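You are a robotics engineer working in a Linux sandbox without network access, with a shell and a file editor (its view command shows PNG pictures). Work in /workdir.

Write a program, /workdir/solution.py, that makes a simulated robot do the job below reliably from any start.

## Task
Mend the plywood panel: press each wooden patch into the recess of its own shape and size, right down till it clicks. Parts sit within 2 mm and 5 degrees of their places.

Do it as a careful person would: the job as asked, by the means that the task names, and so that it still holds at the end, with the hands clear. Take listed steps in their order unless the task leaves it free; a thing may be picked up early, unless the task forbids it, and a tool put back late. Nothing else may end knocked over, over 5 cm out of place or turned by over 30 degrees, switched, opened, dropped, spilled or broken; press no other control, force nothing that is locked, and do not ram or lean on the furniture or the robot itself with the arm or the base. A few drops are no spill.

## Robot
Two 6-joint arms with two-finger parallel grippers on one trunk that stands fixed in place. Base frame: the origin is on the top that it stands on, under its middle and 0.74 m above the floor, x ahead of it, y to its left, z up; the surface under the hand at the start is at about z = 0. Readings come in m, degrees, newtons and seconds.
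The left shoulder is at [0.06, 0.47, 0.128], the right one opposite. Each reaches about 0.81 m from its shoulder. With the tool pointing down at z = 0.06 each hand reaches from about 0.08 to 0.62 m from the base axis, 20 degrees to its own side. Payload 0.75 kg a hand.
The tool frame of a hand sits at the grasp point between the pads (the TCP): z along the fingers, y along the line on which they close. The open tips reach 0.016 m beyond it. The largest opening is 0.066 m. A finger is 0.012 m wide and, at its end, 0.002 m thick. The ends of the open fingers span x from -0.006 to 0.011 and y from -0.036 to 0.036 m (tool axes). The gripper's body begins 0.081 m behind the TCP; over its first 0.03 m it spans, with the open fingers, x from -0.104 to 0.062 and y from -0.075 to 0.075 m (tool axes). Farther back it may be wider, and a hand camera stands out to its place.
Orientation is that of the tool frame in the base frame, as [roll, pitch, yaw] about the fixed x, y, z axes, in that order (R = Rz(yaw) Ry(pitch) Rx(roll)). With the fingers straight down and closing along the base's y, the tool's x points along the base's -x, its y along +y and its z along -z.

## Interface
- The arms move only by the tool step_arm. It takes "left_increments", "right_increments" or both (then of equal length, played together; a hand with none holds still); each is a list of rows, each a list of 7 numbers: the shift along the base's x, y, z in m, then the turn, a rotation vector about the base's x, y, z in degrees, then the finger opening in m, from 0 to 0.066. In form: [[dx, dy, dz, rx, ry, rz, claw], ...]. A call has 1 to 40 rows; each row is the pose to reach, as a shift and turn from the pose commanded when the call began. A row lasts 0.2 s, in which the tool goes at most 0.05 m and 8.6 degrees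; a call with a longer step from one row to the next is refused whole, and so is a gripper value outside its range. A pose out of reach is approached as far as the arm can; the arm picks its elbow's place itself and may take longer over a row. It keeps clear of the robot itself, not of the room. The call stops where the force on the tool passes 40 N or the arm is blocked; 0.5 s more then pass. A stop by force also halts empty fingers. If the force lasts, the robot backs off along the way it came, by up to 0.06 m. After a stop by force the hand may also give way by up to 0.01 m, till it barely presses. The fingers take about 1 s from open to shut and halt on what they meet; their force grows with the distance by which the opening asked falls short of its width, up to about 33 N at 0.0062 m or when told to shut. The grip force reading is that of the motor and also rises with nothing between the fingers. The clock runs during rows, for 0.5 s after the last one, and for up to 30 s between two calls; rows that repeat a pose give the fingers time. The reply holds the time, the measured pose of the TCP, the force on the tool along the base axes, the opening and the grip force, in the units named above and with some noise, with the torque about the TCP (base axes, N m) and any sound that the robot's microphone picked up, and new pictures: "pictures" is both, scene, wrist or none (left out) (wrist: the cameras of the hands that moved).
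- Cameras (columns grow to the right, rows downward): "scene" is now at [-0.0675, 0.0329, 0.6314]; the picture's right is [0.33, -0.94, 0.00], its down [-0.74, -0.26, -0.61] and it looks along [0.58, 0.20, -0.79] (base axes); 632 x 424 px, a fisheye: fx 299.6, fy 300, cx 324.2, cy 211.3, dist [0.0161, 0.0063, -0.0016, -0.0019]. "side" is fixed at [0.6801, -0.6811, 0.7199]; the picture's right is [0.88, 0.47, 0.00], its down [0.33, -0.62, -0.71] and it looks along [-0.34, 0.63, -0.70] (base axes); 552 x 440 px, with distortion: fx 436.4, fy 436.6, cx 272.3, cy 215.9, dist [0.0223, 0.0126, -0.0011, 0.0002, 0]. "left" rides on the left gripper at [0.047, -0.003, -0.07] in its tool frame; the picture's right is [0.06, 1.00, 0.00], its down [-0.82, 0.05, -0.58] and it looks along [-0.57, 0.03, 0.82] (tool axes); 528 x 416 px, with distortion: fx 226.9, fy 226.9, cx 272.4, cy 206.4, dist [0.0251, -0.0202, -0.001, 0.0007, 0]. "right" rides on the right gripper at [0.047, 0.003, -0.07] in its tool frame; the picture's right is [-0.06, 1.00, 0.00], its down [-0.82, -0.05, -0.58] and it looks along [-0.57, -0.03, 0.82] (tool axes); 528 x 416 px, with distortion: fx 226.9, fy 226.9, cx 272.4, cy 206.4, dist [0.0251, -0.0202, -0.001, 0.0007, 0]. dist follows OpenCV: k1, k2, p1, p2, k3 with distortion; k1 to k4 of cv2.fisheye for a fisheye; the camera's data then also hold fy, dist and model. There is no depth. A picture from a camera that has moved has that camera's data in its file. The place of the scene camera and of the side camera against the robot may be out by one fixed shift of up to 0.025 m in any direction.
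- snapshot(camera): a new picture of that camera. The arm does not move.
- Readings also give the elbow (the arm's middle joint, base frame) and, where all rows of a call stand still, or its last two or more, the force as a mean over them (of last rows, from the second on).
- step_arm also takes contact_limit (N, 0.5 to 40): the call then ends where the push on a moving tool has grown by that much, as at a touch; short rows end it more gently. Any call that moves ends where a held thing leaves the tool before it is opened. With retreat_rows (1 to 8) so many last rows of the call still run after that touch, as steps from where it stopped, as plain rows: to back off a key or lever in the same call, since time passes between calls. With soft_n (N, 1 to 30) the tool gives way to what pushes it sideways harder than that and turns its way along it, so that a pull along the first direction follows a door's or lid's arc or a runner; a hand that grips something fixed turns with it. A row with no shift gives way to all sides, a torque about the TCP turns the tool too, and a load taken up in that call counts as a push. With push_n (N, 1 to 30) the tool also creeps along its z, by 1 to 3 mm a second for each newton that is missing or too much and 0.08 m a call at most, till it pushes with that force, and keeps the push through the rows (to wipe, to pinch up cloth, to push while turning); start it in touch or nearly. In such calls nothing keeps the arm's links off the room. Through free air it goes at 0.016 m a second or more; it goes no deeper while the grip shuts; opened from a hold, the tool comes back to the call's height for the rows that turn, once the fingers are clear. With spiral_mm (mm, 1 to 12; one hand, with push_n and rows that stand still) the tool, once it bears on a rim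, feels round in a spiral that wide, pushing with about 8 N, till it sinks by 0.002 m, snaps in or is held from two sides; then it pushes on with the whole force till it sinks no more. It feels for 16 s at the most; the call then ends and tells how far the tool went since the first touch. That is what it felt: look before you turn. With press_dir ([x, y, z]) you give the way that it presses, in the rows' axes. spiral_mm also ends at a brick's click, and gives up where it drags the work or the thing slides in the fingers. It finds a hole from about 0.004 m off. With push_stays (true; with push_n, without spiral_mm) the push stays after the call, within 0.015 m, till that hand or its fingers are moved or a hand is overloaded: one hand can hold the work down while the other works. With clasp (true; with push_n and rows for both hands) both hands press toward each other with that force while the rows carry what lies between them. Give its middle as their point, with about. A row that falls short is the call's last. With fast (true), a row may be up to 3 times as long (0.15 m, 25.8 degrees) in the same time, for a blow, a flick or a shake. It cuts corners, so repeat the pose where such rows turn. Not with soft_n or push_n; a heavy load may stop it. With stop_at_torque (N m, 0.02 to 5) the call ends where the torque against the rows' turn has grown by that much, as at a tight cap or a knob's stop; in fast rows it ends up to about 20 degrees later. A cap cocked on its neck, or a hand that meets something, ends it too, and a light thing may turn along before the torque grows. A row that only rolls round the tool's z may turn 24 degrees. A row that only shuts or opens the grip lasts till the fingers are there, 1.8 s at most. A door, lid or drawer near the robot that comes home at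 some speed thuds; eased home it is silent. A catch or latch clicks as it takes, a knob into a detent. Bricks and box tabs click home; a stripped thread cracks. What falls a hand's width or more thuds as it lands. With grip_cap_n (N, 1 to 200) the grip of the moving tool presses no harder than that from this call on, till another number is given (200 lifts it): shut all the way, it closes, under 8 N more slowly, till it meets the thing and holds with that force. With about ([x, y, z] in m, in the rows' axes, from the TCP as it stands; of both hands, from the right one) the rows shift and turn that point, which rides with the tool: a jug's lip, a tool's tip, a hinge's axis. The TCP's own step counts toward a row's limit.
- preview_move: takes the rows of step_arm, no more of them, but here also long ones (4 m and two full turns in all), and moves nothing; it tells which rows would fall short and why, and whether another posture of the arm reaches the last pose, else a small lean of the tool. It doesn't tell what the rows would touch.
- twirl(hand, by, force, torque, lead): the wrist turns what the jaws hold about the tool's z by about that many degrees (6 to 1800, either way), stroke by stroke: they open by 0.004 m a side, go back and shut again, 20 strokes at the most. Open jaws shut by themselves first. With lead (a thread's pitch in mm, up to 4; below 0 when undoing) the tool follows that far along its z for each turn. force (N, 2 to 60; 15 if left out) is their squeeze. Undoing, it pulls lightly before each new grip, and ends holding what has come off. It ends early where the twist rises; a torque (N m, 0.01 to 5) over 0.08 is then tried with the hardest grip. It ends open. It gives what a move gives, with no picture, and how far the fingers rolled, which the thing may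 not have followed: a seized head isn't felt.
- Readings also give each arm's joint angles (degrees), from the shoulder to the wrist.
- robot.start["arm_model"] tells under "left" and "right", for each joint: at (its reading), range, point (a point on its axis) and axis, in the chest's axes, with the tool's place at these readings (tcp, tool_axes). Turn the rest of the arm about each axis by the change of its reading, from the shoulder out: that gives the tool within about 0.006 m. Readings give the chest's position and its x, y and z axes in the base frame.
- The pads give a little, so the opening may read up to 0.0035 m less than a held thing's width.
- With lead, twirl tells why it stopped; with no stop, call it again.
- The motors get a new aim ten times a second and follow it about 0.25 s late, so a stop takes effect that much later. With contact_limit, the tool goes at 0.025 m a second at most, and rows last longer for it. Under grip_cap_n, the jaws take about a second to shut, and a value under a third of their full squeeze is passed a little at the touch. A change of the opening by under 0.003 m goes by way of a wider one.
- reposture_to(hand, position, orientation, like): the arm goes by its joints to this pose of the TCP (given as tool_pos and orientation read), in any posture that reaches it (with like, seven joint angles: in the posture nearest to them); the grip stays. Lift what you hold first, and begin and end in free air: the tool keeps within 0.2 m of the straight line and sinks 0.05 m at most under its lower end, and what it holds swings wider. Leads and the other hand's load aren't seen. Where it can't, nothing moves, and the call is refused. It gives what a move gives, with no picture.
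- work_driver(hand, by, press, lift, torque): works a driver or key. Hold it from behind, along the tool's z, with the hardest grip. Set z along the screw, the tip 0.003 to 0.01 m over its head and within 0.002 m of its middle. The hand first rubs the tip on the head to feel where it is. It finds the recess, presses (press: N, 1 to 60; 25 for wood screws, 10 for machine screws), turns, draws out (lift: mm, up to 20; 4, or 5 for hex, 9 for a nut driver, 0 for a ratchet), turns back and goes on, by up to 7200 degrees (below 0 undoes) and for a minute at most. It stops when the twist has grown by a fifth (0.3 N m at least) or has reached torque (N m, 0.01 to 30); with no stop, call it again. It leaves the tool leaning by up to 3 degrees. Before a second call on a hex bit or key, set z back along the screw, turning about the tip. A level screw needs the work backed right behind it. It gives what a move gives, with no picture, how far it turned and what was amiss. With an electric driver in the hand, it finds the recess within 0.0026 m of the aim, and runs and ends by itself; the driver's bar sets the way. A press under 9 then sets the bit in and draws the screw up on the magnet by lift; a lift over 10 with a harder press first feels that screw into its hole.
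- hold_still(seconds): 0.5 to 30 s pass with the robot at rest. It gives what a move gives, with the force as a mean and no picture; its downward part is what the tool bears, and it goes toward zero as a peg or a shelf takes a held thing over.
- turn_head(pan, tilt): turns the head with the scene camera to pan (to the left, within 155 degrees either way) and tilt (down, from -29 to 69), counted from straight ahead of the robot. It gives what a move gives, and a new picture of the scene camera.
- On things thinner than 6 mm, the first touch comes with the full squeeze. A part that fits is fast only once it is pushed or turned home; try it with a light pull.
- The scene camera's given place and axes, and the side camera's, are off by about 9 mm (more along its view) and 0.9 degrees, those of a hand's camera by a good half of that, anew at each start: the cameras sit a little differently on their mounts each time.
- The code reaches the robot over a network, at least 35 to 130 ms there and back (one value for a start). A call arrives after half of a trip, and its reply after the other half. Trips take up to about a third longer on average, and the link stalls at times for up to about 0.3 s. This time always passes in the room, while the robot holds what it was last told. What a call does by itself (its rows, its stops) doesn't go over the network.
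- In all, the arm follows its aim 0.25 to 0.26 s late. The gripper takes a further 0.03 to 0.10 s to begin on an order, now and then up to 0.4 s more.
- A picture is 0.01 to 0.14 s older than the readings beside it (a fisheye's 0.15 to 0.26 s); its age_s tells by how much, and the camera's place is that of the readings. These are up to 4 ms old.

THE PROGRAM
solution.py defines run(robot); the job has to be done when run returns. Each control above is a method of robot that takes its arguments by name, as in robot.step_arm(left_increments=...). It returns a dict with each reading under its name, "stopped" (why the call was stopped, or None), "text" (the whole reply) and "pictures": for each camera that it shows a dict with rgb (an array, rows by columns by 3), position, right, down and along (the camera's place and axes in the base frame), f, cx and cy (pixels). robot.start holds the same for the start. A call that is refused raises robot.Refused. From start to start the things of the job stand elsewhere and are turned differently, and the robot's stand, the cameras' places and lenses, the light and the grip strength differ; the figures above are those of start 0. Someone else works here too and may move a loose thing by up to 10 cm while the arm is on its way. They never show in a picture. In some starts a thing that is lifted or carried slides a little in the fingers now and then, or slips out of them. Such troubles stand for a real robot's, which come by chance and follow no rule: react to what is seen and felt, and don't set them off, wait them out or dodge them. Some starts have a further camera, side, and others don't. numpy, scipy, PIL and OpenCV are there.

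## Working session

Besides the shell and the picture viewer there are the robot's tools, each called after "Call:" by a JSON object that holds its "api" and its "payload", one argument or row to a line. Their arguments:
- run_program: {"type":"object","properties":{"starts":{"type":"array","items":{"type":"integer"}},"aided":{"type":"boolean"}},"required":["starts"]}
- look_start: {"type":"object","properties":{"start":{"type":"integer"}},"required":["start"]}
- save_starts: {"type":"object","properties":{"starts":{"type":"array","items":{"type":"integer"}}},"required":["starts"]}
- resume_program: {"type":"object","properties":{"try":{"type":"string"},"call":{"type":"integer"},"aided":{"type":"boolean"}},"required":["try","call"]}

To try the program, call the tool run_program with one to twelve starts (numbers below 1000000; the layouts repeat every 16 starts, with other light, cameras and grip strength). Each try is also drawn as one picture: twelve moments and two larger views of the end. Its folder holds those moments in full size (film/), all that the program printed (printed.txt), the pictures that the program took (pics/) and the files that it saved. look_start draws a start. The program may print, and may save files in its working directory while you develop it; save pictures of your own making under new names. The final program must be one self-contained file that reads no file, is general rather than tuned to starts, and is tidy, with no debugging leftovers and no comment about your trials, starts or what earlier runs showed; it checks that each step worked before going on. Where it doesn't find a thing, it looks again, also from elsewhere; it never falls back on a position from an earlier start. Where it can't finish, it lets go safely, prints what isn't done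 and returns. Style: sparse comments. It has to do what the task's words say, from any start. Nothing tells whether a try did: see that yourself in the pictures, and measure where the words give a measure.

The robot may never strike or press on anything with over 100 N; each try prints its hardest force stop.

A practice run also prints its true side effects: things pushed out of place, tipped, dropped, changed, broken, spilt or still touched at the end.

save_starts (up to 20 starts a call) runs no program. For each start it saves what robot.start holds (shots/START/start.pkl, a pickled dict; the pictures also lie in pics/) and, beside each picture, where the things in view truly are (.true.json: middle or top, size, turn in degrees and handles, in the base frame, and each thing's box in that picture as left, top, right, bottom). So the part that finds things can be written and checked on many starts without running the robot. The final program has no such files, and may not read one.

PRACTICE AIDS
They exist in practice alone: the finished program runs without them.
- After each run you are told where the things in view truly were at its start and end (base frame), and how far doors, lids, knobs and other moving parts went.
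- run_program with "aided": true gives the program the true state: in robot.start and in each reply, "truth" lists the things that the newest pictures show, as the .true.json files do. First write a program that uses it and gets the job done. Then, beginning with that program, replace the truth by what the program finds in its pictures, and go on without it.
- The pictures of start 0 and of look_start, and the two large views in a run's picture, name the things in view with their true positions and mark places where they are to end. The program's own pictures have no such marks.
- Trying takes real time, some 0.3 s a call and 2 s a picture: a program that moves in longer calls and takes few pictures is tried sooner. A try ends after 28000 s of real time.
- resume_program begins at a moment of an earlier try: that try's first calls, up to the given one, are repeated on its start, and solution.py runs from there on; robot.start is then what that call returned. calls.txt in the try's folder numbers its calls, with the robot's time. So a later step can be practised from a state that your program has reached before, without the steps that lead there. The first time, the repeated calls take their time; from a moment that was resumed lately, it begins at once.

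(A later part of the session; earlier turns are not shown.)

```bash
cd /workdir/dev; cat src/c_panel.py src/d_patch.py
```

```text
# ---------------------------------------------------------------- the panel

class Panel:
    """The panel's place, its recesses, and camera poses measured against them."""

    def __init__(self, pose):
        self.pose = pose
        self.recesses = {}
        self.filled = set()

    @classmethod
    def find(cls, view):
        """Map the panel from a picture that shows all of it; None if that fails."""
        grid = grid_round(TABLE_MIDDLE, TABLE_EXTENT)

        def from_above():
            return sample(view.rgb, view.project(at_height(grid, PANEL_TOP)))

        light = from_above() @ [0.7, 0.6, -0.3]
        boxes = []
        for level in np.linspace(np.median(light), np.percentile(light, 96), 7)[2:-1]:
            for line in outlines(light > level, grid):
                centre, sides, angle = cv2.minAreaRect(np.float32(line))
                yaw = angle * DEG + (np.pi / 2 if sides[0] < sides[1] else 0)
                boxes.append((abs(np.sort(sides)[::-1] - PANEL_SIZE).max(), centre, yaw))
        if not boxes or min(boxes)[0] > 0.05:
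            return None
        _, centre, yaw = min(boxes)
        panel = cls(flat(*centre, PANEL_TOP, yaw))
        panel.align(view, (8, 5, 3, 2), 0.015, 0.4 * DEG)

        green = from_above()[..., 1]
        on_board = local(panel.pose, at_height(grid, 0.0))[..., :2]
        inside = (abs(on_board) < np.array(PANEL_SIZE) / 2 - 0.007).all(-1)
        face = cv2.morphologyEx(cv2.medianBlur(green, 5), cv2.MORPH_CLOSE, disc(16))
        shade = green / (face + 1)
        level = 0.45 * np.percentile(shade[inside], 4) + 0.55 * np.median(shade[inside])
        blobs = [blob_moments(line) for line in outlines(inside & (shade < level), grid)]
        if len(blobs) < len(SHAPES):
            return None
        cost = np.array([[np.sum(np.log(blob[2] / shape.moments()) ** 2) for blob in blobs]
                         for shape in SHAPES])
        for row, column in zip(*linear_sum_assignment(cost)):
            if cost[row, column] > 0.1:
                return None
            centre, yaw, _ = blobs[column]
            panel.recesses[SHAPES[row]] = flat(*centre, PANEL_TOP, yaw)
        panel.refine([view], 0.1 * DEG)
        return panel

    def model(self, changes=None):
        """Points on the borders of the bright face, with normals that point off it."""
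        points, normals = BOARD.rim(240)
        parts = [(carry(self.pose, points), normals @ self.pose[:3, :3].T)]
        for index, (shape, pose) in enumerate(self.recesses.items()):
            if shape not in self.filled:
                pose = pose if changes is None else pose @ changes[index]
                points, normals = shape.rim(48)
                parts.append((carry(pose, points + RIM_GAP * normals), -normals @ pose[:3, :3].T))
        return [np.vstack(column) for column in zip(*parts)]

    @staticmethod
    def edges(view, points, normals, span):
        pixels, across = view.crossings(points, normals)
        steps = np.arange(-span - 3.5, span + 3.6, 0.5)
        lines = pixels[:, None] + across[:, None] * steps[:, None]
        red, green, blue = cv2.split(sample(view.rgb, lines, cv2.INTER_CUBIC))
        wood = ((red > green) & (green > blue) | (red > 240)) & (green > 0.4 * np.percentile(green, 95))
        allowed = wood[:, :-12] & (green[:, 12:] < 0.88 * green[:, :-12])
        allowed &= sample(view.hidden, lines, cv2.INTER_NEAREST)[:, 6:-6] == 0
        place, height = peaks(steps[6:-6], green[:, 5:-7] - green[:, 7:-5], allowed)
        return height > 4, pixels + across * place[:, None], across

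    def align(self, view, spans, shift, twist, start=(0, 0, 0)):
        """Correct the view's pose; gives the points that agree, their share, the information."""
        points, normals = self.model()
        guess, change = view.pose, np.r_[0, 0, 0, start, 0]
        for span in spans:
            view.pose = nudged(guess, change)
            edges = self.edges(view, points, normals, span)

            def errors(values):
                return misfit(view, points, edges, nudged(guess, values)) + GLARE + values[6]

            change, information = robust_fit(errors, change, [shift] * 3 + [twist] * 3 + [0.1], span / 5)
        view.pose = nudged(guess, change)
        agreeing = int(np.sum(abs(errors(change)) < 0.8))
        return agreeing, agreeing / max(view.shows(points).sum(), 1), information[:6, :6]

    def locate(self, view):
        """Like align, for a camera whose pose is only roughly known."""
        guess, tries = view.pose, []
        for lean in sorted(product((0, -4, 4, -8, 8), repeat=2), key=np.linalg.norm):
            view.pose = guess
            result = self.align(view, (24, 18, 12, 6, 3, 2), 0.02, 4 * DEG, np.r_[lean, 0] * DEG)
            tries.append((result, view.pose))
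            if result[0] > 150 and result[1] > 0.75:
                break
        result, view.pose = max(tries, key=lambda entry: entry[0][0] * entry[0][1])
        return result

    def refine(self, views, twist=DEG):
        """Adjust the recesses and the poses of these views to one another."""
        count = 3 * len(self.recesses)
        spread = [0.002, 0.002, 2 * DEG] * len(self.recesses)
        spread += ([0.004] * 3 + [twist] * 3 + [0.1]) * len(views)

        def split(values):
            changes = [flat(x, y, 0, yaw) for x, y, yaw in values[:count].reshape(-1, 3)]
            return changes, values[count:].reshape(-1, 7)

        for span in (3, 2):
            found = [self.edges(view, *self.model(), span) for view in views]

            def errors(values):
                changes, moves = split(values)
                points = self.model(changes)[0]
                return np.concatenate([
                    misfit(view, points, edges, nudged(view.pose, move)) + GLARE + move[6]
                    for view, edges, move in zip(views, found, moves)])

            changes, moves = split(robust_fit(errors, np.zeros(len(spread)), spread, span / 6)[0])
            for shape, change in zip(self.recesses, changes):
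                self.recesses[shape] = self.recesses[shape] @ change
            for view, move in zip(views, moves):
                view.pose = nudged(view.pose, move)

    def seat(self, shape):
        """The pose of a patch's middle when it is home."""
        return raised(self.recesses[shape], THICKNESS / 2 - RECESS_DEPTH)

    def features(self, spot):
        """The corners of each recess or seated patch near a spot."""
        for shape, recess in self.recesses.items():
            if np.linalg.norm(recess[:2, 3] - spot) < 0.13:
                corners = shape.body(self.seat(shape))
                if shape not in self.filled:
                    corners[:, 2] = np.minimum(corners[:, 2], PANEL_TOP)
                yield corners

    def admits(self, corners):
        """Whether a body with these corners stays out of the table and the panel."""
        sunk = corners[(self.distance(corners[:, :2]) < -0.003) & (corners[:, 2] < PANEL_TOP - 0.003)]
        if not len(sunk):
            return corners[:, 2].min() > -0.004
        return sunk[:, 2].min() > PANEL_TOP - 2 * RECESS_DEPTH and any(
            shape.gap(recess, sunk) < 0 for shape, recess in self.recesses.items() if shape not in self.filled)

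    def ground(self, spots):
        return np.where(self.distance(spots) < 0, PANEL_TOP, 0.0)

    def distance(self, spots):
        """How far these places lie outside the panel's outline; negative inside."""
        excess = abs(local(self.pose, at_height(spots, 0.0))[..., :2]) - np.array(PANEL_SIZE) / 2
        return np.linalg.norm(np.maximum(excess, 0), axis=-1) + np.minimum(excess.max(-1), 0)


# ---------------------------------------------------------------- the patches

@dataclass
class Sighting:
    """Where a patch's middle was seen, and the share of its outline that bears this out."""
    shape: Shape
    pose: np.ndarray
    support: float

    @property
    def spot(self):
        return self.pose[:2, 3]


SURE = 0.68

# How freely a fit may shift and turn a patch, in the patch's own axes.
LYING = (0.004, 0.004, 0.0007, 0.3 * DEG, 0.3 * DEG, 10 * DEG)
PROPPED = (0.0007, 0.0007, 0.0007, 0.5 * DEG, 0.5 * DEG, 0.5 * DEG)
TILTED = (0.005, 0.005, 0.005, 10 * DEG, 10 * DEG, 10 * DEG)
HELD = (0.003, 0.0005, 0.0002, 0.2 * DEG, 0.3 * DEG, 6 * DEG)
SUNK = (0.003, 0.0005, 0.003, 0.2 * DEG, 0.3 * DEG, 6 * DEG)
TIPPED = (0.004, 0.0005, 0.003, 0.5 * DEG, 8 * DEG, 6 * DEG)


def silhouette(view, shape, pose):
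    """The outline the camera sees, in the patch's axes: the lower edge where a side shows."""
    points, normals = shape.rim(64)
    upper, lower = points + UP * (THICKNESS - CHAMFER) / 2, points - UP * (THICKNESS / 2 - CHAMFER)
    pixels, across = view.crossings(carry(pose, upper), normals @ pose[:3, :3].T, pose[:3, 2])
    side = np.sum((view.project(carry(pose, lower)) - pixels) * across, 1, keepdims=True)
    return np.where(side > 3, lower, upper) - 0.15 * CHAMFER * normals, normals


def patch_edges(view, shape, pose, points, normals, span):
    """Where the colour leaves the shades of the patch's own face, on lines across its outline."""
    face = carry(pose, 0.5 * shape.rim(64)[0] + UP * THICKNESS / 2)
    shown = view.shows(face)
    colour = np.median(sample(view.rgb, view.project(face[shown] if shown.any() else face)[None])[0], 0)
    pixels, across = view.crossings(carry(pose, points), normals @ pose[:3, :3].T, pose[:3, 2])
    steps = np.arange(-span - 4.5, span + 4.6, 0.5)
    lines = pixels[:, None] + across[:, None] * steps[:, None]
    rgb = sample(view.soft, lines, cv2.INTER_CUBIC) / (np.linalg.norm(colour) + 1)
    shade = np.clip(rgb @ unit(colour), 0.35, 1.25)
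    foreign = np.linalg.norm(rgb - shade[..., None] * unit(colour), axis=2)
    contrast = np.linalg.norm(rgb[:, 10:-6] - rgb[:, 6:-10], axis=2)
    strength = np.where(points[:, 2:] > 0, contrast, foreign[:, 11:-5] - foreign[:, 5:-11])
    warmth = sample(view.warmth, lines)
    cooler = (warmth[:, :-16] - warmth[:, 16:]).min(2) > 0.1
    place, height = peaks(steps[8:-8], strength, cooler | (foreign[:, :-16] < 0.8 * foreign[:, 16:]))
    return (height > 0.03) & view.shows(carry(pose, points)), pixels + across * place[:, None], across


def trace(views, shape, pose, freedom, slack=0.003):
    """Fit a patch to the pictures, from a pose that may be out by slack."""
    change = np.zeros(6)
    scale = views[0].focal[0] / np.linalg.norm(pose[:3, 3] - views[0].pose[:3, 3])
    for span in np.geomspace(max(slack * scale, 2.5), 2, 4).round():
        now = pose @ frame(change[:3], change[3:])
        outlines = [(view, *silhouette(view, shape, now)) for view in views]
        found = [(view, points, patch_edges(view, shape, now, points, normals, span))
                 for view, points, normals in outlines]

        def errors(values):
            moved = pose @ frame(values[:3], values[3:])
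            return np.concatenate([misfit(view, carry(moved, points), edges) for view, points, edges in found])

        change = robust_fit(errors, change, freedom, span / 2, 2)[0]
    agreement = np.sum(np.exp(-0.5 * (errors(change) / (0.4 + 0.0003 * scale)) ** 2))
    expected = sum(np.where(view.shows(carry(now, points)), 1, 0.4).sum() for view, points, _ in found)
    return Sighting(shape, pose @ frame(change[:3], change[3:]), agreement / expected)


def retrace(view, shape, pose, slack=0.003):
    """Check on a resting patch in one view, which tells little of its height and tilt."""
    return trace([view], shape, pose, LYING if tilt_of(pose) < 3 * DEG else PROPPED, slack)


def best_trace(views, shape, poses, freedom, slack=0.003):
    return max((trace(views, shape, pose, freedom, slack) for pose in poses), key=lambda fit: fit.support)


@lru_cache(maxsize=None)
def stencils(shape):
    """For a range of turns: the patch's footprint, with a negative border round it."""
    half, made = int(shape.length / 2 / CELL) + 6, []
    for yaw in [0] if shape.kind == "round" else np.arange(0, 180, 10) * DEG:
        corners = carry(flat(0, 0, 0, yaw), at_height(shape.corners(), 0.0))[:, :2] / CELL
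        fine = np.zeros((8 * half + 4,) * 2, np.float32)
        cv2.fillPoly(fine, [np.int32(np.round(4 * (corners + half) + 1.5))], 1)
        inside = cv2.resize(fine, None, fx=0.25, fy=0.25, interpolation=cv2.INTER_AREA)
        border = cv2.dilate(inside, disc(2)) - inside
        made.append((yaw, 0.65 * inside / inside.sum() - 0.35 * border / border.sum()))
    return made


class WoodMap:
    """A view seen from above: from -1 to 1, how much warmer than its ground each place looks."""

    def __init__(self, view, panel, middle=TABLE_MIDDLE, extent=TABLE_EXTENT):
        self.grid = grid_round(middle, extent)
        self.ground = panel.ground(self.grid)
        pixels = [view.project(np.dstack([self.grid, self.ground + z])) for z in (CHAMFER, THICKNESS)]
        warmth = np.minimum(*[sample(view.warmth, p) + 20 * sample(view.hidden, p, cv2.INTER_NEAREST)[..., None]
                              for p in pixels]).clip(max=9)
        excess = warmth - cv2.morphologyEx(cv2.blur(warmth, (3, 3)), cv2.MORPH_OPEN, np.ones((27, 27), np.uint8))
        excess = np.where(self.ground > 0, excess[..., 1] / 0.14, excess[..., 0] / 0.25)
        self.wood = np.float32(np.clip(2 * excess - 2, -1, 1) * (warmth[..., 0] < 9))
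        for shape, recess in panel.recesses.items():
            corners = carry(recess, at_height(shape.corners(), 0.0))[:, :2]
            cv2.fillPoly(self.wood, [np.int32(np.round((corners - self.grid[0, 0]) / CELL))], 0)
        self.mask = cv2.morphologyEx(np.uint8(self.wood > 0), cv2.MORPH_OPEN, disc(2))

    def matches(self, shape, least):
        """Flat poses in which the shape covers wood and is bordered by none."""
        yaws, kernels = zip(*stencils(shape))
        for left, top, width, height, _ in cv2.connectedComponentsWithStats(self.mask)[2][1:]:
            window = np.s_[max(top - 12, 0):top + height + 12, max(left - 12, 0):left + width + 12]
            match = np.array([cv2.filter2D(self.wood[window], -1, kernel, borderType=cv2.BORDER_REPLICATE)
                              for kernel in kernels])
            for _ in range(3):
                if match.max() < least:
                    break
                best, row, column = np.unravel_index(match.argmax(), match.shape)
                spot = self.grid[window][row, column]
                match[:, np.linalg.norm(self.grid[window] - spot, axis=2) < shape.length / 2] = 0
                yield flat(*spot, self.ground[window][row, column] + THICKNESS / 2, yaws[best])


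def find_patches(view, panel, shapes, *region):
    """Sightings of patches that lie flat, the best first; no two overlap."""
    wood = WoodMap(view, panel, *region)
    fits = [trace([view], shape, pose, LYING) for shape in shapes for pose in wood.matches(shape, 0.45)]
    taken, found = [(shape, panel.seat(shape)) for shape in panel.filled], []
    for fit in sorted(fits, key=lambda fit: -fit.support - fit.shape.length):
        apart = all(shape.gap(pose, fit.spot[None]) > fit.shape.width / 5 for shape, pose in taken)
        if apart and panel.admits(fit.shape.body(fit.pose)):
            taken.append((fit.shape, fit.pose))
            found.append(fit)
    return found


def find_tilted(views, panel, shape, spot):
    """The best sighting near a spot of a patch that may lean, stand on edge or lie in any recess."""
    def ranked(poses, freedom, slack):
        fits = [trace(views, shape, pose, freedom, slack) for pose in poses]
        for fit in fits:
            fit.support *= 1 if panel.admits(shape.body(fit.pose)) else 0.6
            if fit.pose[2, 2] < 0:
                fit.pose = fit.pose @ frame(vector=(np.pi, 0, 0))
        return sorted(fits, key=lambda fit: -fit.support)

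    maps = [WoodMap(view, panel, spot, 0.1) for view in views]
    blobs = [blob_moments(line)[:2] for line in outlines(np.min([wood.mask for wood in maps], 0), maps[0].grid)]
    places = [(place, yaw + turned) for place, yaw in blobs[:3] + [(spot, 0)] for turned in np.arange(6) * 30 * DEG]
    starts = [flat(*place, panel.ground(place) + shape.width / 2, yaw) @ frame(vector=(np.pi / 2, 0, 0))
              for place, yaw in places]
    places = places[-6:] + [(pose[:2, 3], yaw_of(pose)) for wood in maps for pose in wood.matches(shape, 0.3)]
    starts += [flat(*place, z, yaw) for place, yaw in places for z in (0.012, 0.021, 0.03)]
    for other, recess in panel.recesses.items():
        if other not in panel.filled and np.linalg.norm(recess[:2, 3] - spot) < 0.06:
            starts += [panel.seat(other) @ frame((along * other.length, 0, 0)) for along in (0, -0.3, -0.15, 0.15, 0.3)]
    tilts = [frame(vector=(roll, pitch, 0)) for roll in (0, -0.3, 0.3, -0.6, 0.6) for pitch in (0, -0.3, 0.3)]
    best = ranked([fit.pose @ tilt for fit in ranked(starts, TILTED, 0.007)[:6] for tilt in tilts], TILTED, 0.005)[0]
    best = ranked([best.pose], TILTED, 0.003)[0]
    level = [flat(*best.spot, z + THICKNESS / 2, yaw_of(best.pose)) for z in (0, PANEL_TOP - RECESS_DEPTH, PANEL_TOP)]
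    lying = ranked(level, LYING, 0.003)[0]
    return lying if lying.support > best.support - 0.08 else best


def find_changes(before, after, panel):
    """Places where a piece of wood may have turned up between two views of a camera at rest."""
    wood = WoodMap(after, panel)
    pixels = after.project(np.dstack([wood.grid, wood.ground + THICKNESS / 2]))
    change = sample(np.log(after.soft + 10) - np.log(before.soft + 10), pixels)
    changed = np.linalg.norm(change - np.median(change, (0, 1)), axis=2) > 0.2
    warm = cv2.dilate(wood.mask, disc(2)) + wood.ground > 0
    shown = sample(after.hidden, pixels, cv2.INTER_NEAREST) == 0
    return [blob_moments(line)[0] for line in outlines(changed & warm & shown, wood.grid)]
```

```bash
cd /workdir/dev; cat src/e_arm.py src/f_plan.py
```

```text
# ---------------------------------------------------------------- the arms

class Setback(Exception):
    """A step did not work."""


def hand_pose(position, yaw, lean=0.0):
    """Fingertip pose whose camera looks toward yaw; the tips lean that way by lean."""
    return flat(*position, yaw) @ frame(vector=(0, np.pi - lean, 0))


def backed(tip, distance):
    return tip @ frame(-UP * distance)


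class Arm:
    """One arm. Poses are those of the middle of its fingertips, in the panel's world."""

    JOINTS = [0, 1, 3, 4, 5, 6]
    PLAY = np.array([0.15, 0.05, 0.4, 0.15, 0.22, 0.2]) * DEG
    SHOULDER_DRAG = 5.0 * DEG  # per metre of reach, when lifting
    # Calibration: joint zeros, then shift and turn of the camera's mount and of the arm's foot.
    SPREAD = np.r_[[3 * DEG] * 6, [0.006] * 3, [0.6 * DEG] * 3,
                   0.03, 0.03, 0.001, 0.2 * DEG, 0.2 * DEG, DEG]
    FINGER = np.array([[7, 0, 0], [-6, 0, 0], [7, 3, 0], [20, 3, -60], [20, 50, -60],
                       [-11, 0, -90], [-11, 100, -80]]) / 1000

    def __init__(self, robot, side, listener):
        self.robot, self.side, self.listener, start = robot, side, listener, robot.start
        model = start["arm_model"][side]
        chest = frame(start["chest position"], turn_vector(np.array(start["chest axes"]).T))
        self.zero = np.radians(model["at"])[self.JOINTS]
        self.limits = np.radians(model["range"])[self.JOINTS]
        self.axes = unit(np.array(model["axis"])[self.JOINTS]) @ chest[:3, :3].T
        self.pivots = carry(chest, np.array(model["point"])[self.JOINTS])
        self.tool = chest @ frame(model["tcp"], turn_vector(np.array(model["tool_axes"]).T))
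        self.wrist = local(self.tool, self.pivots[4])
        self.span = np.linalg.norm(self.pivots[[1, 4]] - self.pivots[2], axis=1).sum()
        self.calibration = np.zeros(len(self.SPREAD))
        self.sightings = []
        self.claw = WIDE_OPEN
        self.read(start)
        self.goal, self.lead = self.angles, np.mean(self.play(self.angles), 0)
        picture = start["pictures"].get(side) or robot.snapshot(camera=side)["pictures"][side]
        self.given_mount = np.linalg.inv(self.tip()) @ View(picture).pose

    def chain(self, angles):
        """The uncalibrated tool pose at these joint angles, and its Jacobian."""
        pose, axes, pivots = np.eye(4), [], []
        for axis, pivot, angle in zip(self.axes, self.pivots, angles - self.zero):
            axes.append(pose[:3, :3] @ axis)
            pivots.append(carry(pose, pivot))
            link = frame(vector=axis * angle)
            link[:3, 3] = pivot - link[:3, :3] @ pivot
            pose = pose @ link
        pose = pose @ self.tool
        return pose, np.c_[np.cross(axes, pose[:3, 3] - pivots), axes].T

    def invert(self, pose, angles):
        for _ in range(20):
            reached, jacobian = self.chain(angles)
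            miss = difference(pose, reached)
            if abs(miss).max() < 1e-5:
                return angles
            step = np.linalg.solve(jacobian.T @ jacobian + 1e-7 * np.eye(6), jacobian.T @ miss)
            angles = angles + step / max(1, abs(step).max() / 0.5)
        return None

    def foot(self, calibration=None):
        calibration = self.calibration if calibration is None else calibration
        return nudged(frame(self.pivots[0]), calibration[12:]) @ frame(-self.pivots[0])

    def mount(self, calibration=None):
        calibration = self.calibration if calibration is None else calibration
        return nudged(self.given_mount, calibration[6:12])

    def tip(self, angles=None, calibration=None):
        calibration = self.calibration if calibration is None else calibration
        tool = self.chain((self.angles if angles is None else angles) + calibration[:6])[0]
        return self.foot(calibration) @ tool @ frame(UP * TIP_REACH)

    @property
    def shoulder(self):
        return carry(self.foot(), self.pivots[1])[:2]

    @property
    def holding(self):
        return self.claw == 0 and self.opening > 0.008

    def reach(self, spots):
        return np.linalg.norm(spots - self.shoulder, axis=-1)

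    def stretch(self, tip):
        """The share of the arm's full length that this pose takes."""
        wrist = carry(backed(tip, TIP_REACH), self.wrist)
        return np.linalg.norm(local(self.foot(), wrist) - self.pivots[1]) / self.span

    def solve(self, tip, seed=None):
        """Joint readings that put the fingertips at this pose; None if there are none."""
        if self.stretch(tip) > 1:
            return None
        pose = np.linalg.inv(self.foot()) @ backed(tip, TIP_REACH)
        if seed is None:
            wrist = carry(pose, self.wrist)
            swing = wrapped(bearing(wrist - self.pivots[0]) - bearing(self.pivots[4] - self.pivots[0]))
            seed = np.r_[self.zero[0] + swing * self.axes[0, 2], np.radians([20, 80, 0, 80, 0])]
            seed[5] = yaw_of(np.linalg.inv(self.chain(seed)[0]) @ pose) * (self.axes[5] @ self.tool[:3, 2])
        angles = self.invert(pose, seed)
        return None if angles is None else angles - self.calibration[:6]

    def posture(self, tip, bend=28 * DEG, spare=0.0):
        """Like solve, but only where the elbow stays bent and no joint comes near its limit."""
        angles = self.solve(tip)
        if angles is None:
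            return None
        room = np.minimum(angles - self.limits[:, 0], self.limits[:, 1] - angles) - np.radians([5, 3, 5, 5, 5, 10])
        return angles if min(room.min(), angles[2] - bend, angles[4] - 12 * DEG) > spare else None

    def pointing_at(self, point):
        """An easy fingertip pose at this point: upright and off the foot nearby, leaning to reach far."""
        reach, outward = self.reach(point[:2]), bearing(point[:2] - self.shoulder)
        lean = np.clip(4.5 * (reach - 0.55), 0, 0.8)
        spot = self.shoulder + max(reach, UPRIGHT_REACH) * heading(outward)
        return hand_pose([*spot, point[2] + 0.0065 * np.sin(lean)], outward, lean)

    def hovers_over(self, tip):
        miss = difference(backed(tip, HOVER), self.tip())
        return np.linalg.norm(miss[:3]) < 0.02 and np.linalg.norm(miss[3:]) < 0.4

    def can_come_down_to(self, tip):
        height, spare = (0.025, -2 * DEG) if self.hovers_over(tip) else (HOVER, 0)
        return all(self.posture(pose, spare=spare) is not None for pose in (tip, backed(tip, height)))

    def learn(self, angles, camera, information):
        """Add a measured camera pose and fit the calibration anew."""
        scatter = 4 * np.linalg.inv(information + 100 * np.eye(6))
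        scatter += np.diag([0.0003] * 3 + [0.07 * DEG] * 3) ** 2
        self.sightings.append((angles, camera, np.linalg.cholesky(np.linalg.inv(scatter)).T))

        def errors(values):
            mount = self.mount(values)
            return np.concatenate([weight @ difference(self.tip(joints, values) @ mount, seen)
                                   for joints, seen, weight in self.sightings])

        for scale in (30, 1.5):
            self.calibration = robust_fit(errors, self.calibration, self.SPREAD * scale / 1.5, scale, 2)[0]

    def read(self, reply):
        self.reply = reply
        angles = np.radians(reply[self.side + "_joint angles"])[self.JOINTS]
        attitude = Rotation.from_euler("xyz", reply[self.side + "_orientation"], degrees=True)
        finer = self.invert(frame(reply[self.side + "_tool_pos"], attitude.as_rotvec()), angles)
        self.angles = angles if finer is None else (angles + finer) / 2
        self.opening, self.push = reply[self.side + "_opening"], reply[self.side + "_force"][2]

    def look(self):
        self.step([[0] * 6 + [self.claw]], pictures="wrist")
        view = View(self.reply["pictures"][self.side])
        view.pose = self.tip() @ self.mount()
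        finger = self.FINGER + [0, self.opening / 2, 0]
        return view.without([carry(self.tip(), finger * [1, side, 1]) for side in (1, -1)])

    def step(self, rows, **options):
        """Send rows, with halfway rows put in where one would be too long."""
        sent, last = [], np.r_[np.zeros(6), self.claw]
        for row in np.array(rows, float):
            stride = np.linalg.norm((row - last)[:6].reshape(2, 3), axis=1) / [0.049, 8.5]
            sent += np.linspace(last, row, int(stride.max()) + 2)[1:].tolist()
            last = row
        self.read(self.robot.step_arm(**{self.side + "_increments": sent[:40]}, **options))
        self.listener(str(self.reply.get("heard")))

    def play(self, angles):
        """How far each joint's aim must lead it to drive it backward and forward."""
        lever = np.linalg.norm((carry(self.chain(angles)[0], self.wrist) - self.pivots[1])[:2])
        backward = -self.PLAY.copy()
        backward[1] = -self.SHOULDER_DRAG * lever
        return backward, self.PLAY

    def aims(self, path):
        """What the motors must aim at for the joints to pass through these angles."""
        lead, aims = self.lead, []
        for last, angles in zip([self.goal] + path, path):
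            backward, forward = self.play(angles)
            lead = np.where(abs(angles - last) > 0.04 * DEG, np.where(angles > last, forward, backward), lead)
            aims.append(angles + lead)
        return aims

    def rows(self, aims):
        origin = self.chain(self.goal + self.lead)[0]
        shifts = [difference(self.chain(aim)[0], origin) for aim in aims]
        return [np.r_[shift[:3], shift[3:] / DEG, self.claw].tolist() for shift in shifts]

    def follow(self, path, pressing=False):
        """Run through joint angles. When pressing, the goal stays beyond what stops the hand."""
        for first in range(0, len(path), 26):
            part = path[first:first + 26]
            aims = self.aims(part + part[-1:])
            self.step(self.rows(aims))
            if self.reply["stopped"]:
                self.goal, self.lead = self.angles, np.zeros(6)
                raise Setback(self.reply["stopped"])
            self.goal = part[-1] if pressing else self.angles
            lead = aims[-1] - self.goal
            # Near full reach a slight error in length bends the elbow a lot, and its neighbours by half that.
            lead[[1, 4]] += (lead[2] - np.clip(lead[2], -0.6 * DEG, 0.6 * DEG)) / 2
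            self.lead = np.clip(lead, *self.play(self.goal))

    def relax(self):
        """Stay in place and let the push die away, without starting to pull."""
        self.step(self.rows([self.angles + self.lead]))
        self.goal = self.angles

    def route(self, start, goal, pace):
        """Joint angles row by row from start to goal, with the tips on a flat arch."""
        first, last = self.tip(start)[:3, 3], self.tip(goal)[:3, 3]
        arch = min(0.05 * np.linalg.norm((last - first)[:2]), 0.012)
        shares, points, poses = np.linspace(0, 1, 2 + int(abs(goal - start).max() / 0.1)), [], []
        for share in shares:
            angles = start + share * (goal - start)
            pose = self.tip(angles)
            pose[2, 3] = first[2] + share * (last[2] - first[2]) + 2 * arch * np.sqrt(share * (1 - share))
            level = self.solve(pose, angles)
            points.append(angles if level is None else level)
            poses.append(self.tip(points[-1]))
        steps = np.array([difference(b, a) for a, b in zip(poses, poses[1:])]).reshape(-1, 2, 3)
        rows = np.r_[0, np.cumsum((np.linalg.norm(steps, axis=2) / [pace, 6 * DEG]).max(1) + 1e-9)]
        times = np.linspace(0, rows[-1], int(rows[-1]) + 2)[1:]
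        return list(np.array([np.interp(times, rows, joint) for joint in np.transpose(points)]).T)

    def path(self, tips, pace):
        path = [self.goal]
        for tip in tips:
            angles = self.solve(tip)
            if angles is None:
                raise Setback("a pose is out of reach")
            path += self.route(path[-1], angles, pace)
        return path[1:]

    def go(self, *tips, pace=0.025, pressing=False):
        self.follow(self.path(tips, pace), pressing)

    def withdraw(self, distance):
        """Back out along the fingers and up to carrying height, off the foot and within reach."""
        tips = [backed(self.tip(), 0.015), backed(self.tip(), distance)]
        tips[1][2, 3] = max(tips[1][2, 3], CARRY_HEIGHT)
        for tip, _ in product(tips, range(12)):
            reach, outward = self.reach(tip[:2, 3]), unit(tip[:2, 3] - self.shoulder)
            if reach < UPRIGHT_REACH:
                tip[:2, 3] += 0.004 * outward
            elif reach > 0.45 and self.posture(tip, 20 * DEG) is None:
                tip[:2, 3] -= 0.004 * outward
        self.go(*tips, pace=0.012)

    def clears_robot(self, tip):
        """Whether the hand can come in to this pose without meeting its own foot or the trunk."""
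        if self.reach(tip[:2, 3]) > 0.25 and np.linalg.norm(tip[:2, 3] - self.foot()[:2, 3]) > 0.2:
            return True
        nearer = frame([*(0.003 * unit(self.shoulder - tip[:2, 3])), 0]) @ tip
        path = self.path([backed(tip, HOVER)], 0.05)[::-3][::-1]
        path += self.route(path[-1], self.solve(nearer), 0.008)
        preview = self.robot.preview_move(**{self.side + "_increments": self.rows(self.aims(path))})
        return self.side + " hand would fall short" not in preview

    def settle(self, tip, across, height):
        """Work the tips onto a nearby pose, using the wrist for the last millimetres; a touch ends it."""
        for leeway in np.linspace(1, 1.8, 9):
            now = self.tip()
            miss = difference(tip, now)
            sideways = np.linalg.norm(miss[:2])
            close = np.r_[sideways, abs(miss[2:])] < leeway * np.r_[across, height, 0.025, 0.025, 20 * across]
            if close.all() or self.push > TOUCH_FORCE:
                return
            if sideways > 0.003 or abs(miss[2]) > 0.005 or abs(miss[3:5]).max() > 1.5 * DEG:
                joints, goals = list(range(6)), list(range(6))
            elif abs(miss[2]) > leeway * height:
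                joints, goals = [1, 3, 4, 5], [0, 1, 2, 5]
            else:
                joints, goals = [3, 4, 5], [0, 1, 5]
            slope = np.array([difference(self.tip(self.angles + 1e-4 * one), now) for one in np.eye(6)]).T * 1e4
            change = np.zeros(6)
            change[joints] = np.linalg.solve(slope[np.ix_(goals, joints)], miss[goals])
            self.follow(self.route(self.angles, self.angles + change, 0.01))

    def grip(self, opening):
        """Move the fingers, easing the shoulder's pull so that the hand does not creep up meanwhile."""
        self.claw, lead = opening, self.lead.copy()
        lead[1] = max(lead[1], 0.6 * self.play(self.goal)[0][1])
        self.step(self.rows([self.goal + lead]))
        self.lead = lead


# ---------------------------------------------------------------- choosing poses

LEANS = np.radians([0, 10, -10, 20, -20, 30, -30, 38, -36, 46])
FINGER_END = np.array([[x, y * (0.003 + 0.4 * z), -z] for z in (0, 0.007, 0.015, 0.025, 0.04)
                       for x in (-0.0065, 0, 0.007 + 0.2 * z) for y in (0, 1)])
GRIPPER_BODY = np.array(list(product((0.062, -0.104), (-0.075, 0, 0.075), [-0.097])))


def hand_points(tip, opening):
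    fingers = [(FINGER_END + [0, opening / 2, 0]) * [1, side, 1] for side in (1, -1)]
    return carry(tip, np.vstack(fingers + [GRIPPER_BODY]))


def grasp_pose(yaw, lean, lift=0.0):
    """Fingertips round a patch's middle, in its axes; a steep hand leaves the part that sinks in free."""
    height = (RECESS_DEPTH + 0.002 if abs(lean) < 25 * DEG else 0.004) + 0.0065 * abs(np.sin(lean)) + lift
    ahead = (THICKNESS - height) / 2 * np.tan(lean) + PAD_OFFSET * np.cos(lean)
    return hand_pose([*(ahead * heading(yaw)), height - THICKNESS / 2], yaw, lean)


def levelled(shape, pose):
    """An upright frame in a tilted patch, whose y axis is the best line to pinch it along."""
    by_face = shape.kind == "round" or tilt_of(pose) > ON_EDGE
    return flat(*pose[:3, 3], bearing(pose[:3, 2]) + np.pi / 2 * (tilt_of(pose) > ON_EDGE) if by_face else yaw_of(pose))


def toppled(shape, pose, tip):
    """Where a patch pinched on edge comes to lie, seen from the hand, if that rolls halfway over and lets go."""
    lying = tip @ frame(vector=(0, np.pi, 0)) @ frame(vector=(-52 * DEG, 0, 0))
    lying[:3, 3] = pose[:3, 3]
    return lying @ frame(UP * (local(lying, shape.body(pose))[:, 2].min() + 0.003))


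def laying(shape, pose, grip):
    """The fingertip pose that lays a held patch on the table, as flat as the gripper's body allows."""
    tip = pose @ np.linalg.inv(grip)
    while carry(tip, GRIPPER_BODY)[:, 2].min() < 0.015 and tilt_of(tip) > 10 * DEG:
        tip = nudged(tip, np.r_[0, 0, 0, 2 * DEG * unit(np.cross(UP, tip[:3, 2]))])
        tip = raised(tip, -shape.body(tip @ grip)[:, 2].min())
    return tip


class Bench:
    """What lies where, and the hand poses that suit it. A grip is a patch's pose in the hand."""

    def __init__(self, panel, arms):
        self.panel, self.arms = panel, arms
        self.loose = {}
        self.failed_spots, self.failed_grasps = [], []

    def owner(self, shape):
        return min(self.arms, key=lambda arm: arm.reach(self.panel.seat(shape)[:2, 3]))

    def mark(self, shape, fast):
        """Record that a patch is in its recess, and whether it is fast there."""
        if fast:
            self.panel.filled.add(shape)
            self.loose.pop(shape, None)
        else:
            self.panel.filled.discard(shape)
            self.loose[shape] = self.panel.seat(shape)

    def patches(self):
        return [(shape, self.panel.seat(shape)) for shape in self.panel.filled] + list(self.loose.items())

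    def clearance(self, points):
        """How far these points stay from the sides of the panel, its cleats and the patches."""
        things = self.patches() + [(CLEAT, self.panel.pose @ pose) for pose in CLEAT_POSES]
        gaps = [shape.gap(pose, points[points[:, 2] < shape.body(pose)[:, 2].max() + 0.003])
                for shape, pose in things if np.linalg.norm(points[0] - pose[:3, 3]) < 0.2]
        return min(gaps + [BOARD.gap(self.panel.pose, points[points[:, 2] < PANEL_TOP + 0.002])])

    def seating(self, arm, shape, grip, bend=30 * DEG):
        """The pose in which this arm best lays the held patch into its recess, or None."""
        if arm is not self.owner(shape):
            bend += 12 * DEG
        options = []
        for angle in np.arange(0, 360, 20 if shape.kind == "round" else 180):
            seat = self.panel.seat(shape) @ flat(0, 0, 0, angle * DEG)
            angles = arm.posture(raised(seat @ np.linalg.inv(grip), 0.02), bend)
            if angles is not None:
                options.append((abs(angles[5]) + 3 * abs(angles[3]) + 8 * max(45 * DEG - angles[2], 0), seat))
        return min(options, key=lambda option: option[0])[1] if options else None

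    def hands(self, shape):
        """The arms, in the order in which they should try for a loose patch."""
        spot, owner = self.loose[shape][:2, 3], self.owner(shape)
        return sorted(self.arms, key=lambda arm: (max(arm.reach(spot), 0.56), arm is not owner))

    def grasps(self, arm, shape):
        """Fingertip poses for a loose patch, with their costs: square and upright is best."""
        patch = self.loose[shape]
        outward, reach = bearing(patch[:2, 3] - arm.shoulder), arm.reach(patch[:2, 3])
        shifts = np.arange(0, np.clip(0.135 - reach, 0.001, 0.55 * shape.length), 0.0025)  # away from the foot
        bases = [(patch, 0)] if tilt_of(patch) < ON_EDGE else []
        if tilt_of(patch) > 3 * DEG:
            bases.append((levelled(shape, patch), 4))
        for (base, penalty), lean in product(bases, LEANS):
            grip = np.linalg.inv(grasp_pose(0, lean))
            direct = abs(lean) < 25 * DEG and self.seating(arm, shape, grip, 42 * DEG) is not None
            for yaw, lift, shift in product(np.arange(0, 360, 10) * DEG, (0, 0.0025), shifts):
                swivel = wrapped(yaw_of(base) + yaw - outward)
                sideways, inward = abs(np.sin(swivel)), -np.sin(lean) * np.cos(swivel)
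                if reach + shift < max(FOOT_RADIUS, UPRIGHT_REACH - 0.012 - 0.075 * inward) + 0.015 * sideways:
                    continue
                skew = 0 if shape.kind == "round" and base is patch else abs(wrapped(yaw, np.pi))
                cramped = max(UPRIGHT_REACH + 0.045 * (sideways - inward) - reach, 0)
                cost = (abs(lean) + 1.5 * skew + 0.05 * abs(swivel)) / (10 * DEG) + 400 * (cramped + shift + 2 * lift)
                if skew > DEG or not direct:
                    cost += 3 if arm is self.owner(shape) else 1.5
                tip = flat(*(shift * heading(outward)), 0) @ base @ grasp_pose(yaw, lean, lift)
                cost += sum(3 / (1 + np.sum(((tip - other) * [5, 5, 5, 80]) ** 2)) for other in self.failed_grasps)
                yield cost + penalty + 130 * max(arm.stretch(tip) - 0.97, 0), tip

    def grasp(self, shape):
        """The arm, fingertip pose and opening with which to take a loose patch."""
        openings = np.arange(WIDE_OPEN, shape.girth() + 0.004, -0.004)[::-1]
        for arm in self.hands(shape):
            for _, tip in sorted(self.grasps(arm, shape), key=lambda option: option[0]):
                if not arm.can_come_down_to(tip):
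                    continue
                hands = [hand_points(tip, opening) for opening in openings]
                room = [min(self.clearance(points), 0.008) * (points[:, 2].min() > 0.002) for points in hands]
                if max(room) > 0.002 and arm.clears_robot(tip):
                    return arm, tip, openings[np.argmax(room)]
        del self.loose[shape]
        raise Setback("no hand can get at it")

    def resting(self, arm, shape, grip, clutter):
        """A free place on the table for the held patch, as handy as can be for its owner."""
        owner, here = self.owner(shape), arm.tip()[:2, 3]
        spots = np.array(list(product(np.arange(0.07, 0.62, 0.015), np.arange(-0.5, 0.5, 0.02))))
        spots = spots[(self.panel.distance(spots) > shape.width / 2 + 0.027) & (arm.reach(spots) > 0.22)]
        taken = [clutter, *self.failed_spots] + [other.body(pose)[:, :2] for other, pose in self.loose.items()]
        spots = spots[cKDTree(np.vstack(taken)).query(spots)[0] > shape.length / 2 + 0.025]
        trunk = np.linalg.norm(spots - arm.foot()[:2, 3], axis=1)
        costs = (np.maximum(abs(owner.reach(spots) - 0.37) - 0.13, 0) + np.maximum(arm.reach(spots) - 0.52, 0)
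                 + 2 * np.maximum(0.135 - trunk, 0) + 0.3 * np.maximum(0.07 - self.panel.distance(spots), 0)
                 + 0.05 * np.linalg.norm(spots - here, axis=1))
        for spot in spots[np.argsort(costs)]:
            for angle in np.radians([0, 180, 20, 160, -20, 200]):
                pose = flat(*spot, THICKNESS / 2, bearing(spot - arm.shoulder) + angle)
                tip = laying(shape, pose, grip)
                if (arm.posture(tip, 36 * DEG) is not None and arm.posture(backed(tip, HOVER)) is not None
                        and self.clearance(shape.body(raised(pose, 0.003))) > 0.012
                        and self.clearance(hand_points(raised(tip, 0.005), arm.opening + RELEASE)) > 0.003
                        and arm.clears_robot(tip)):
                    return pose
        raise Setback("there is no free place for it")
```

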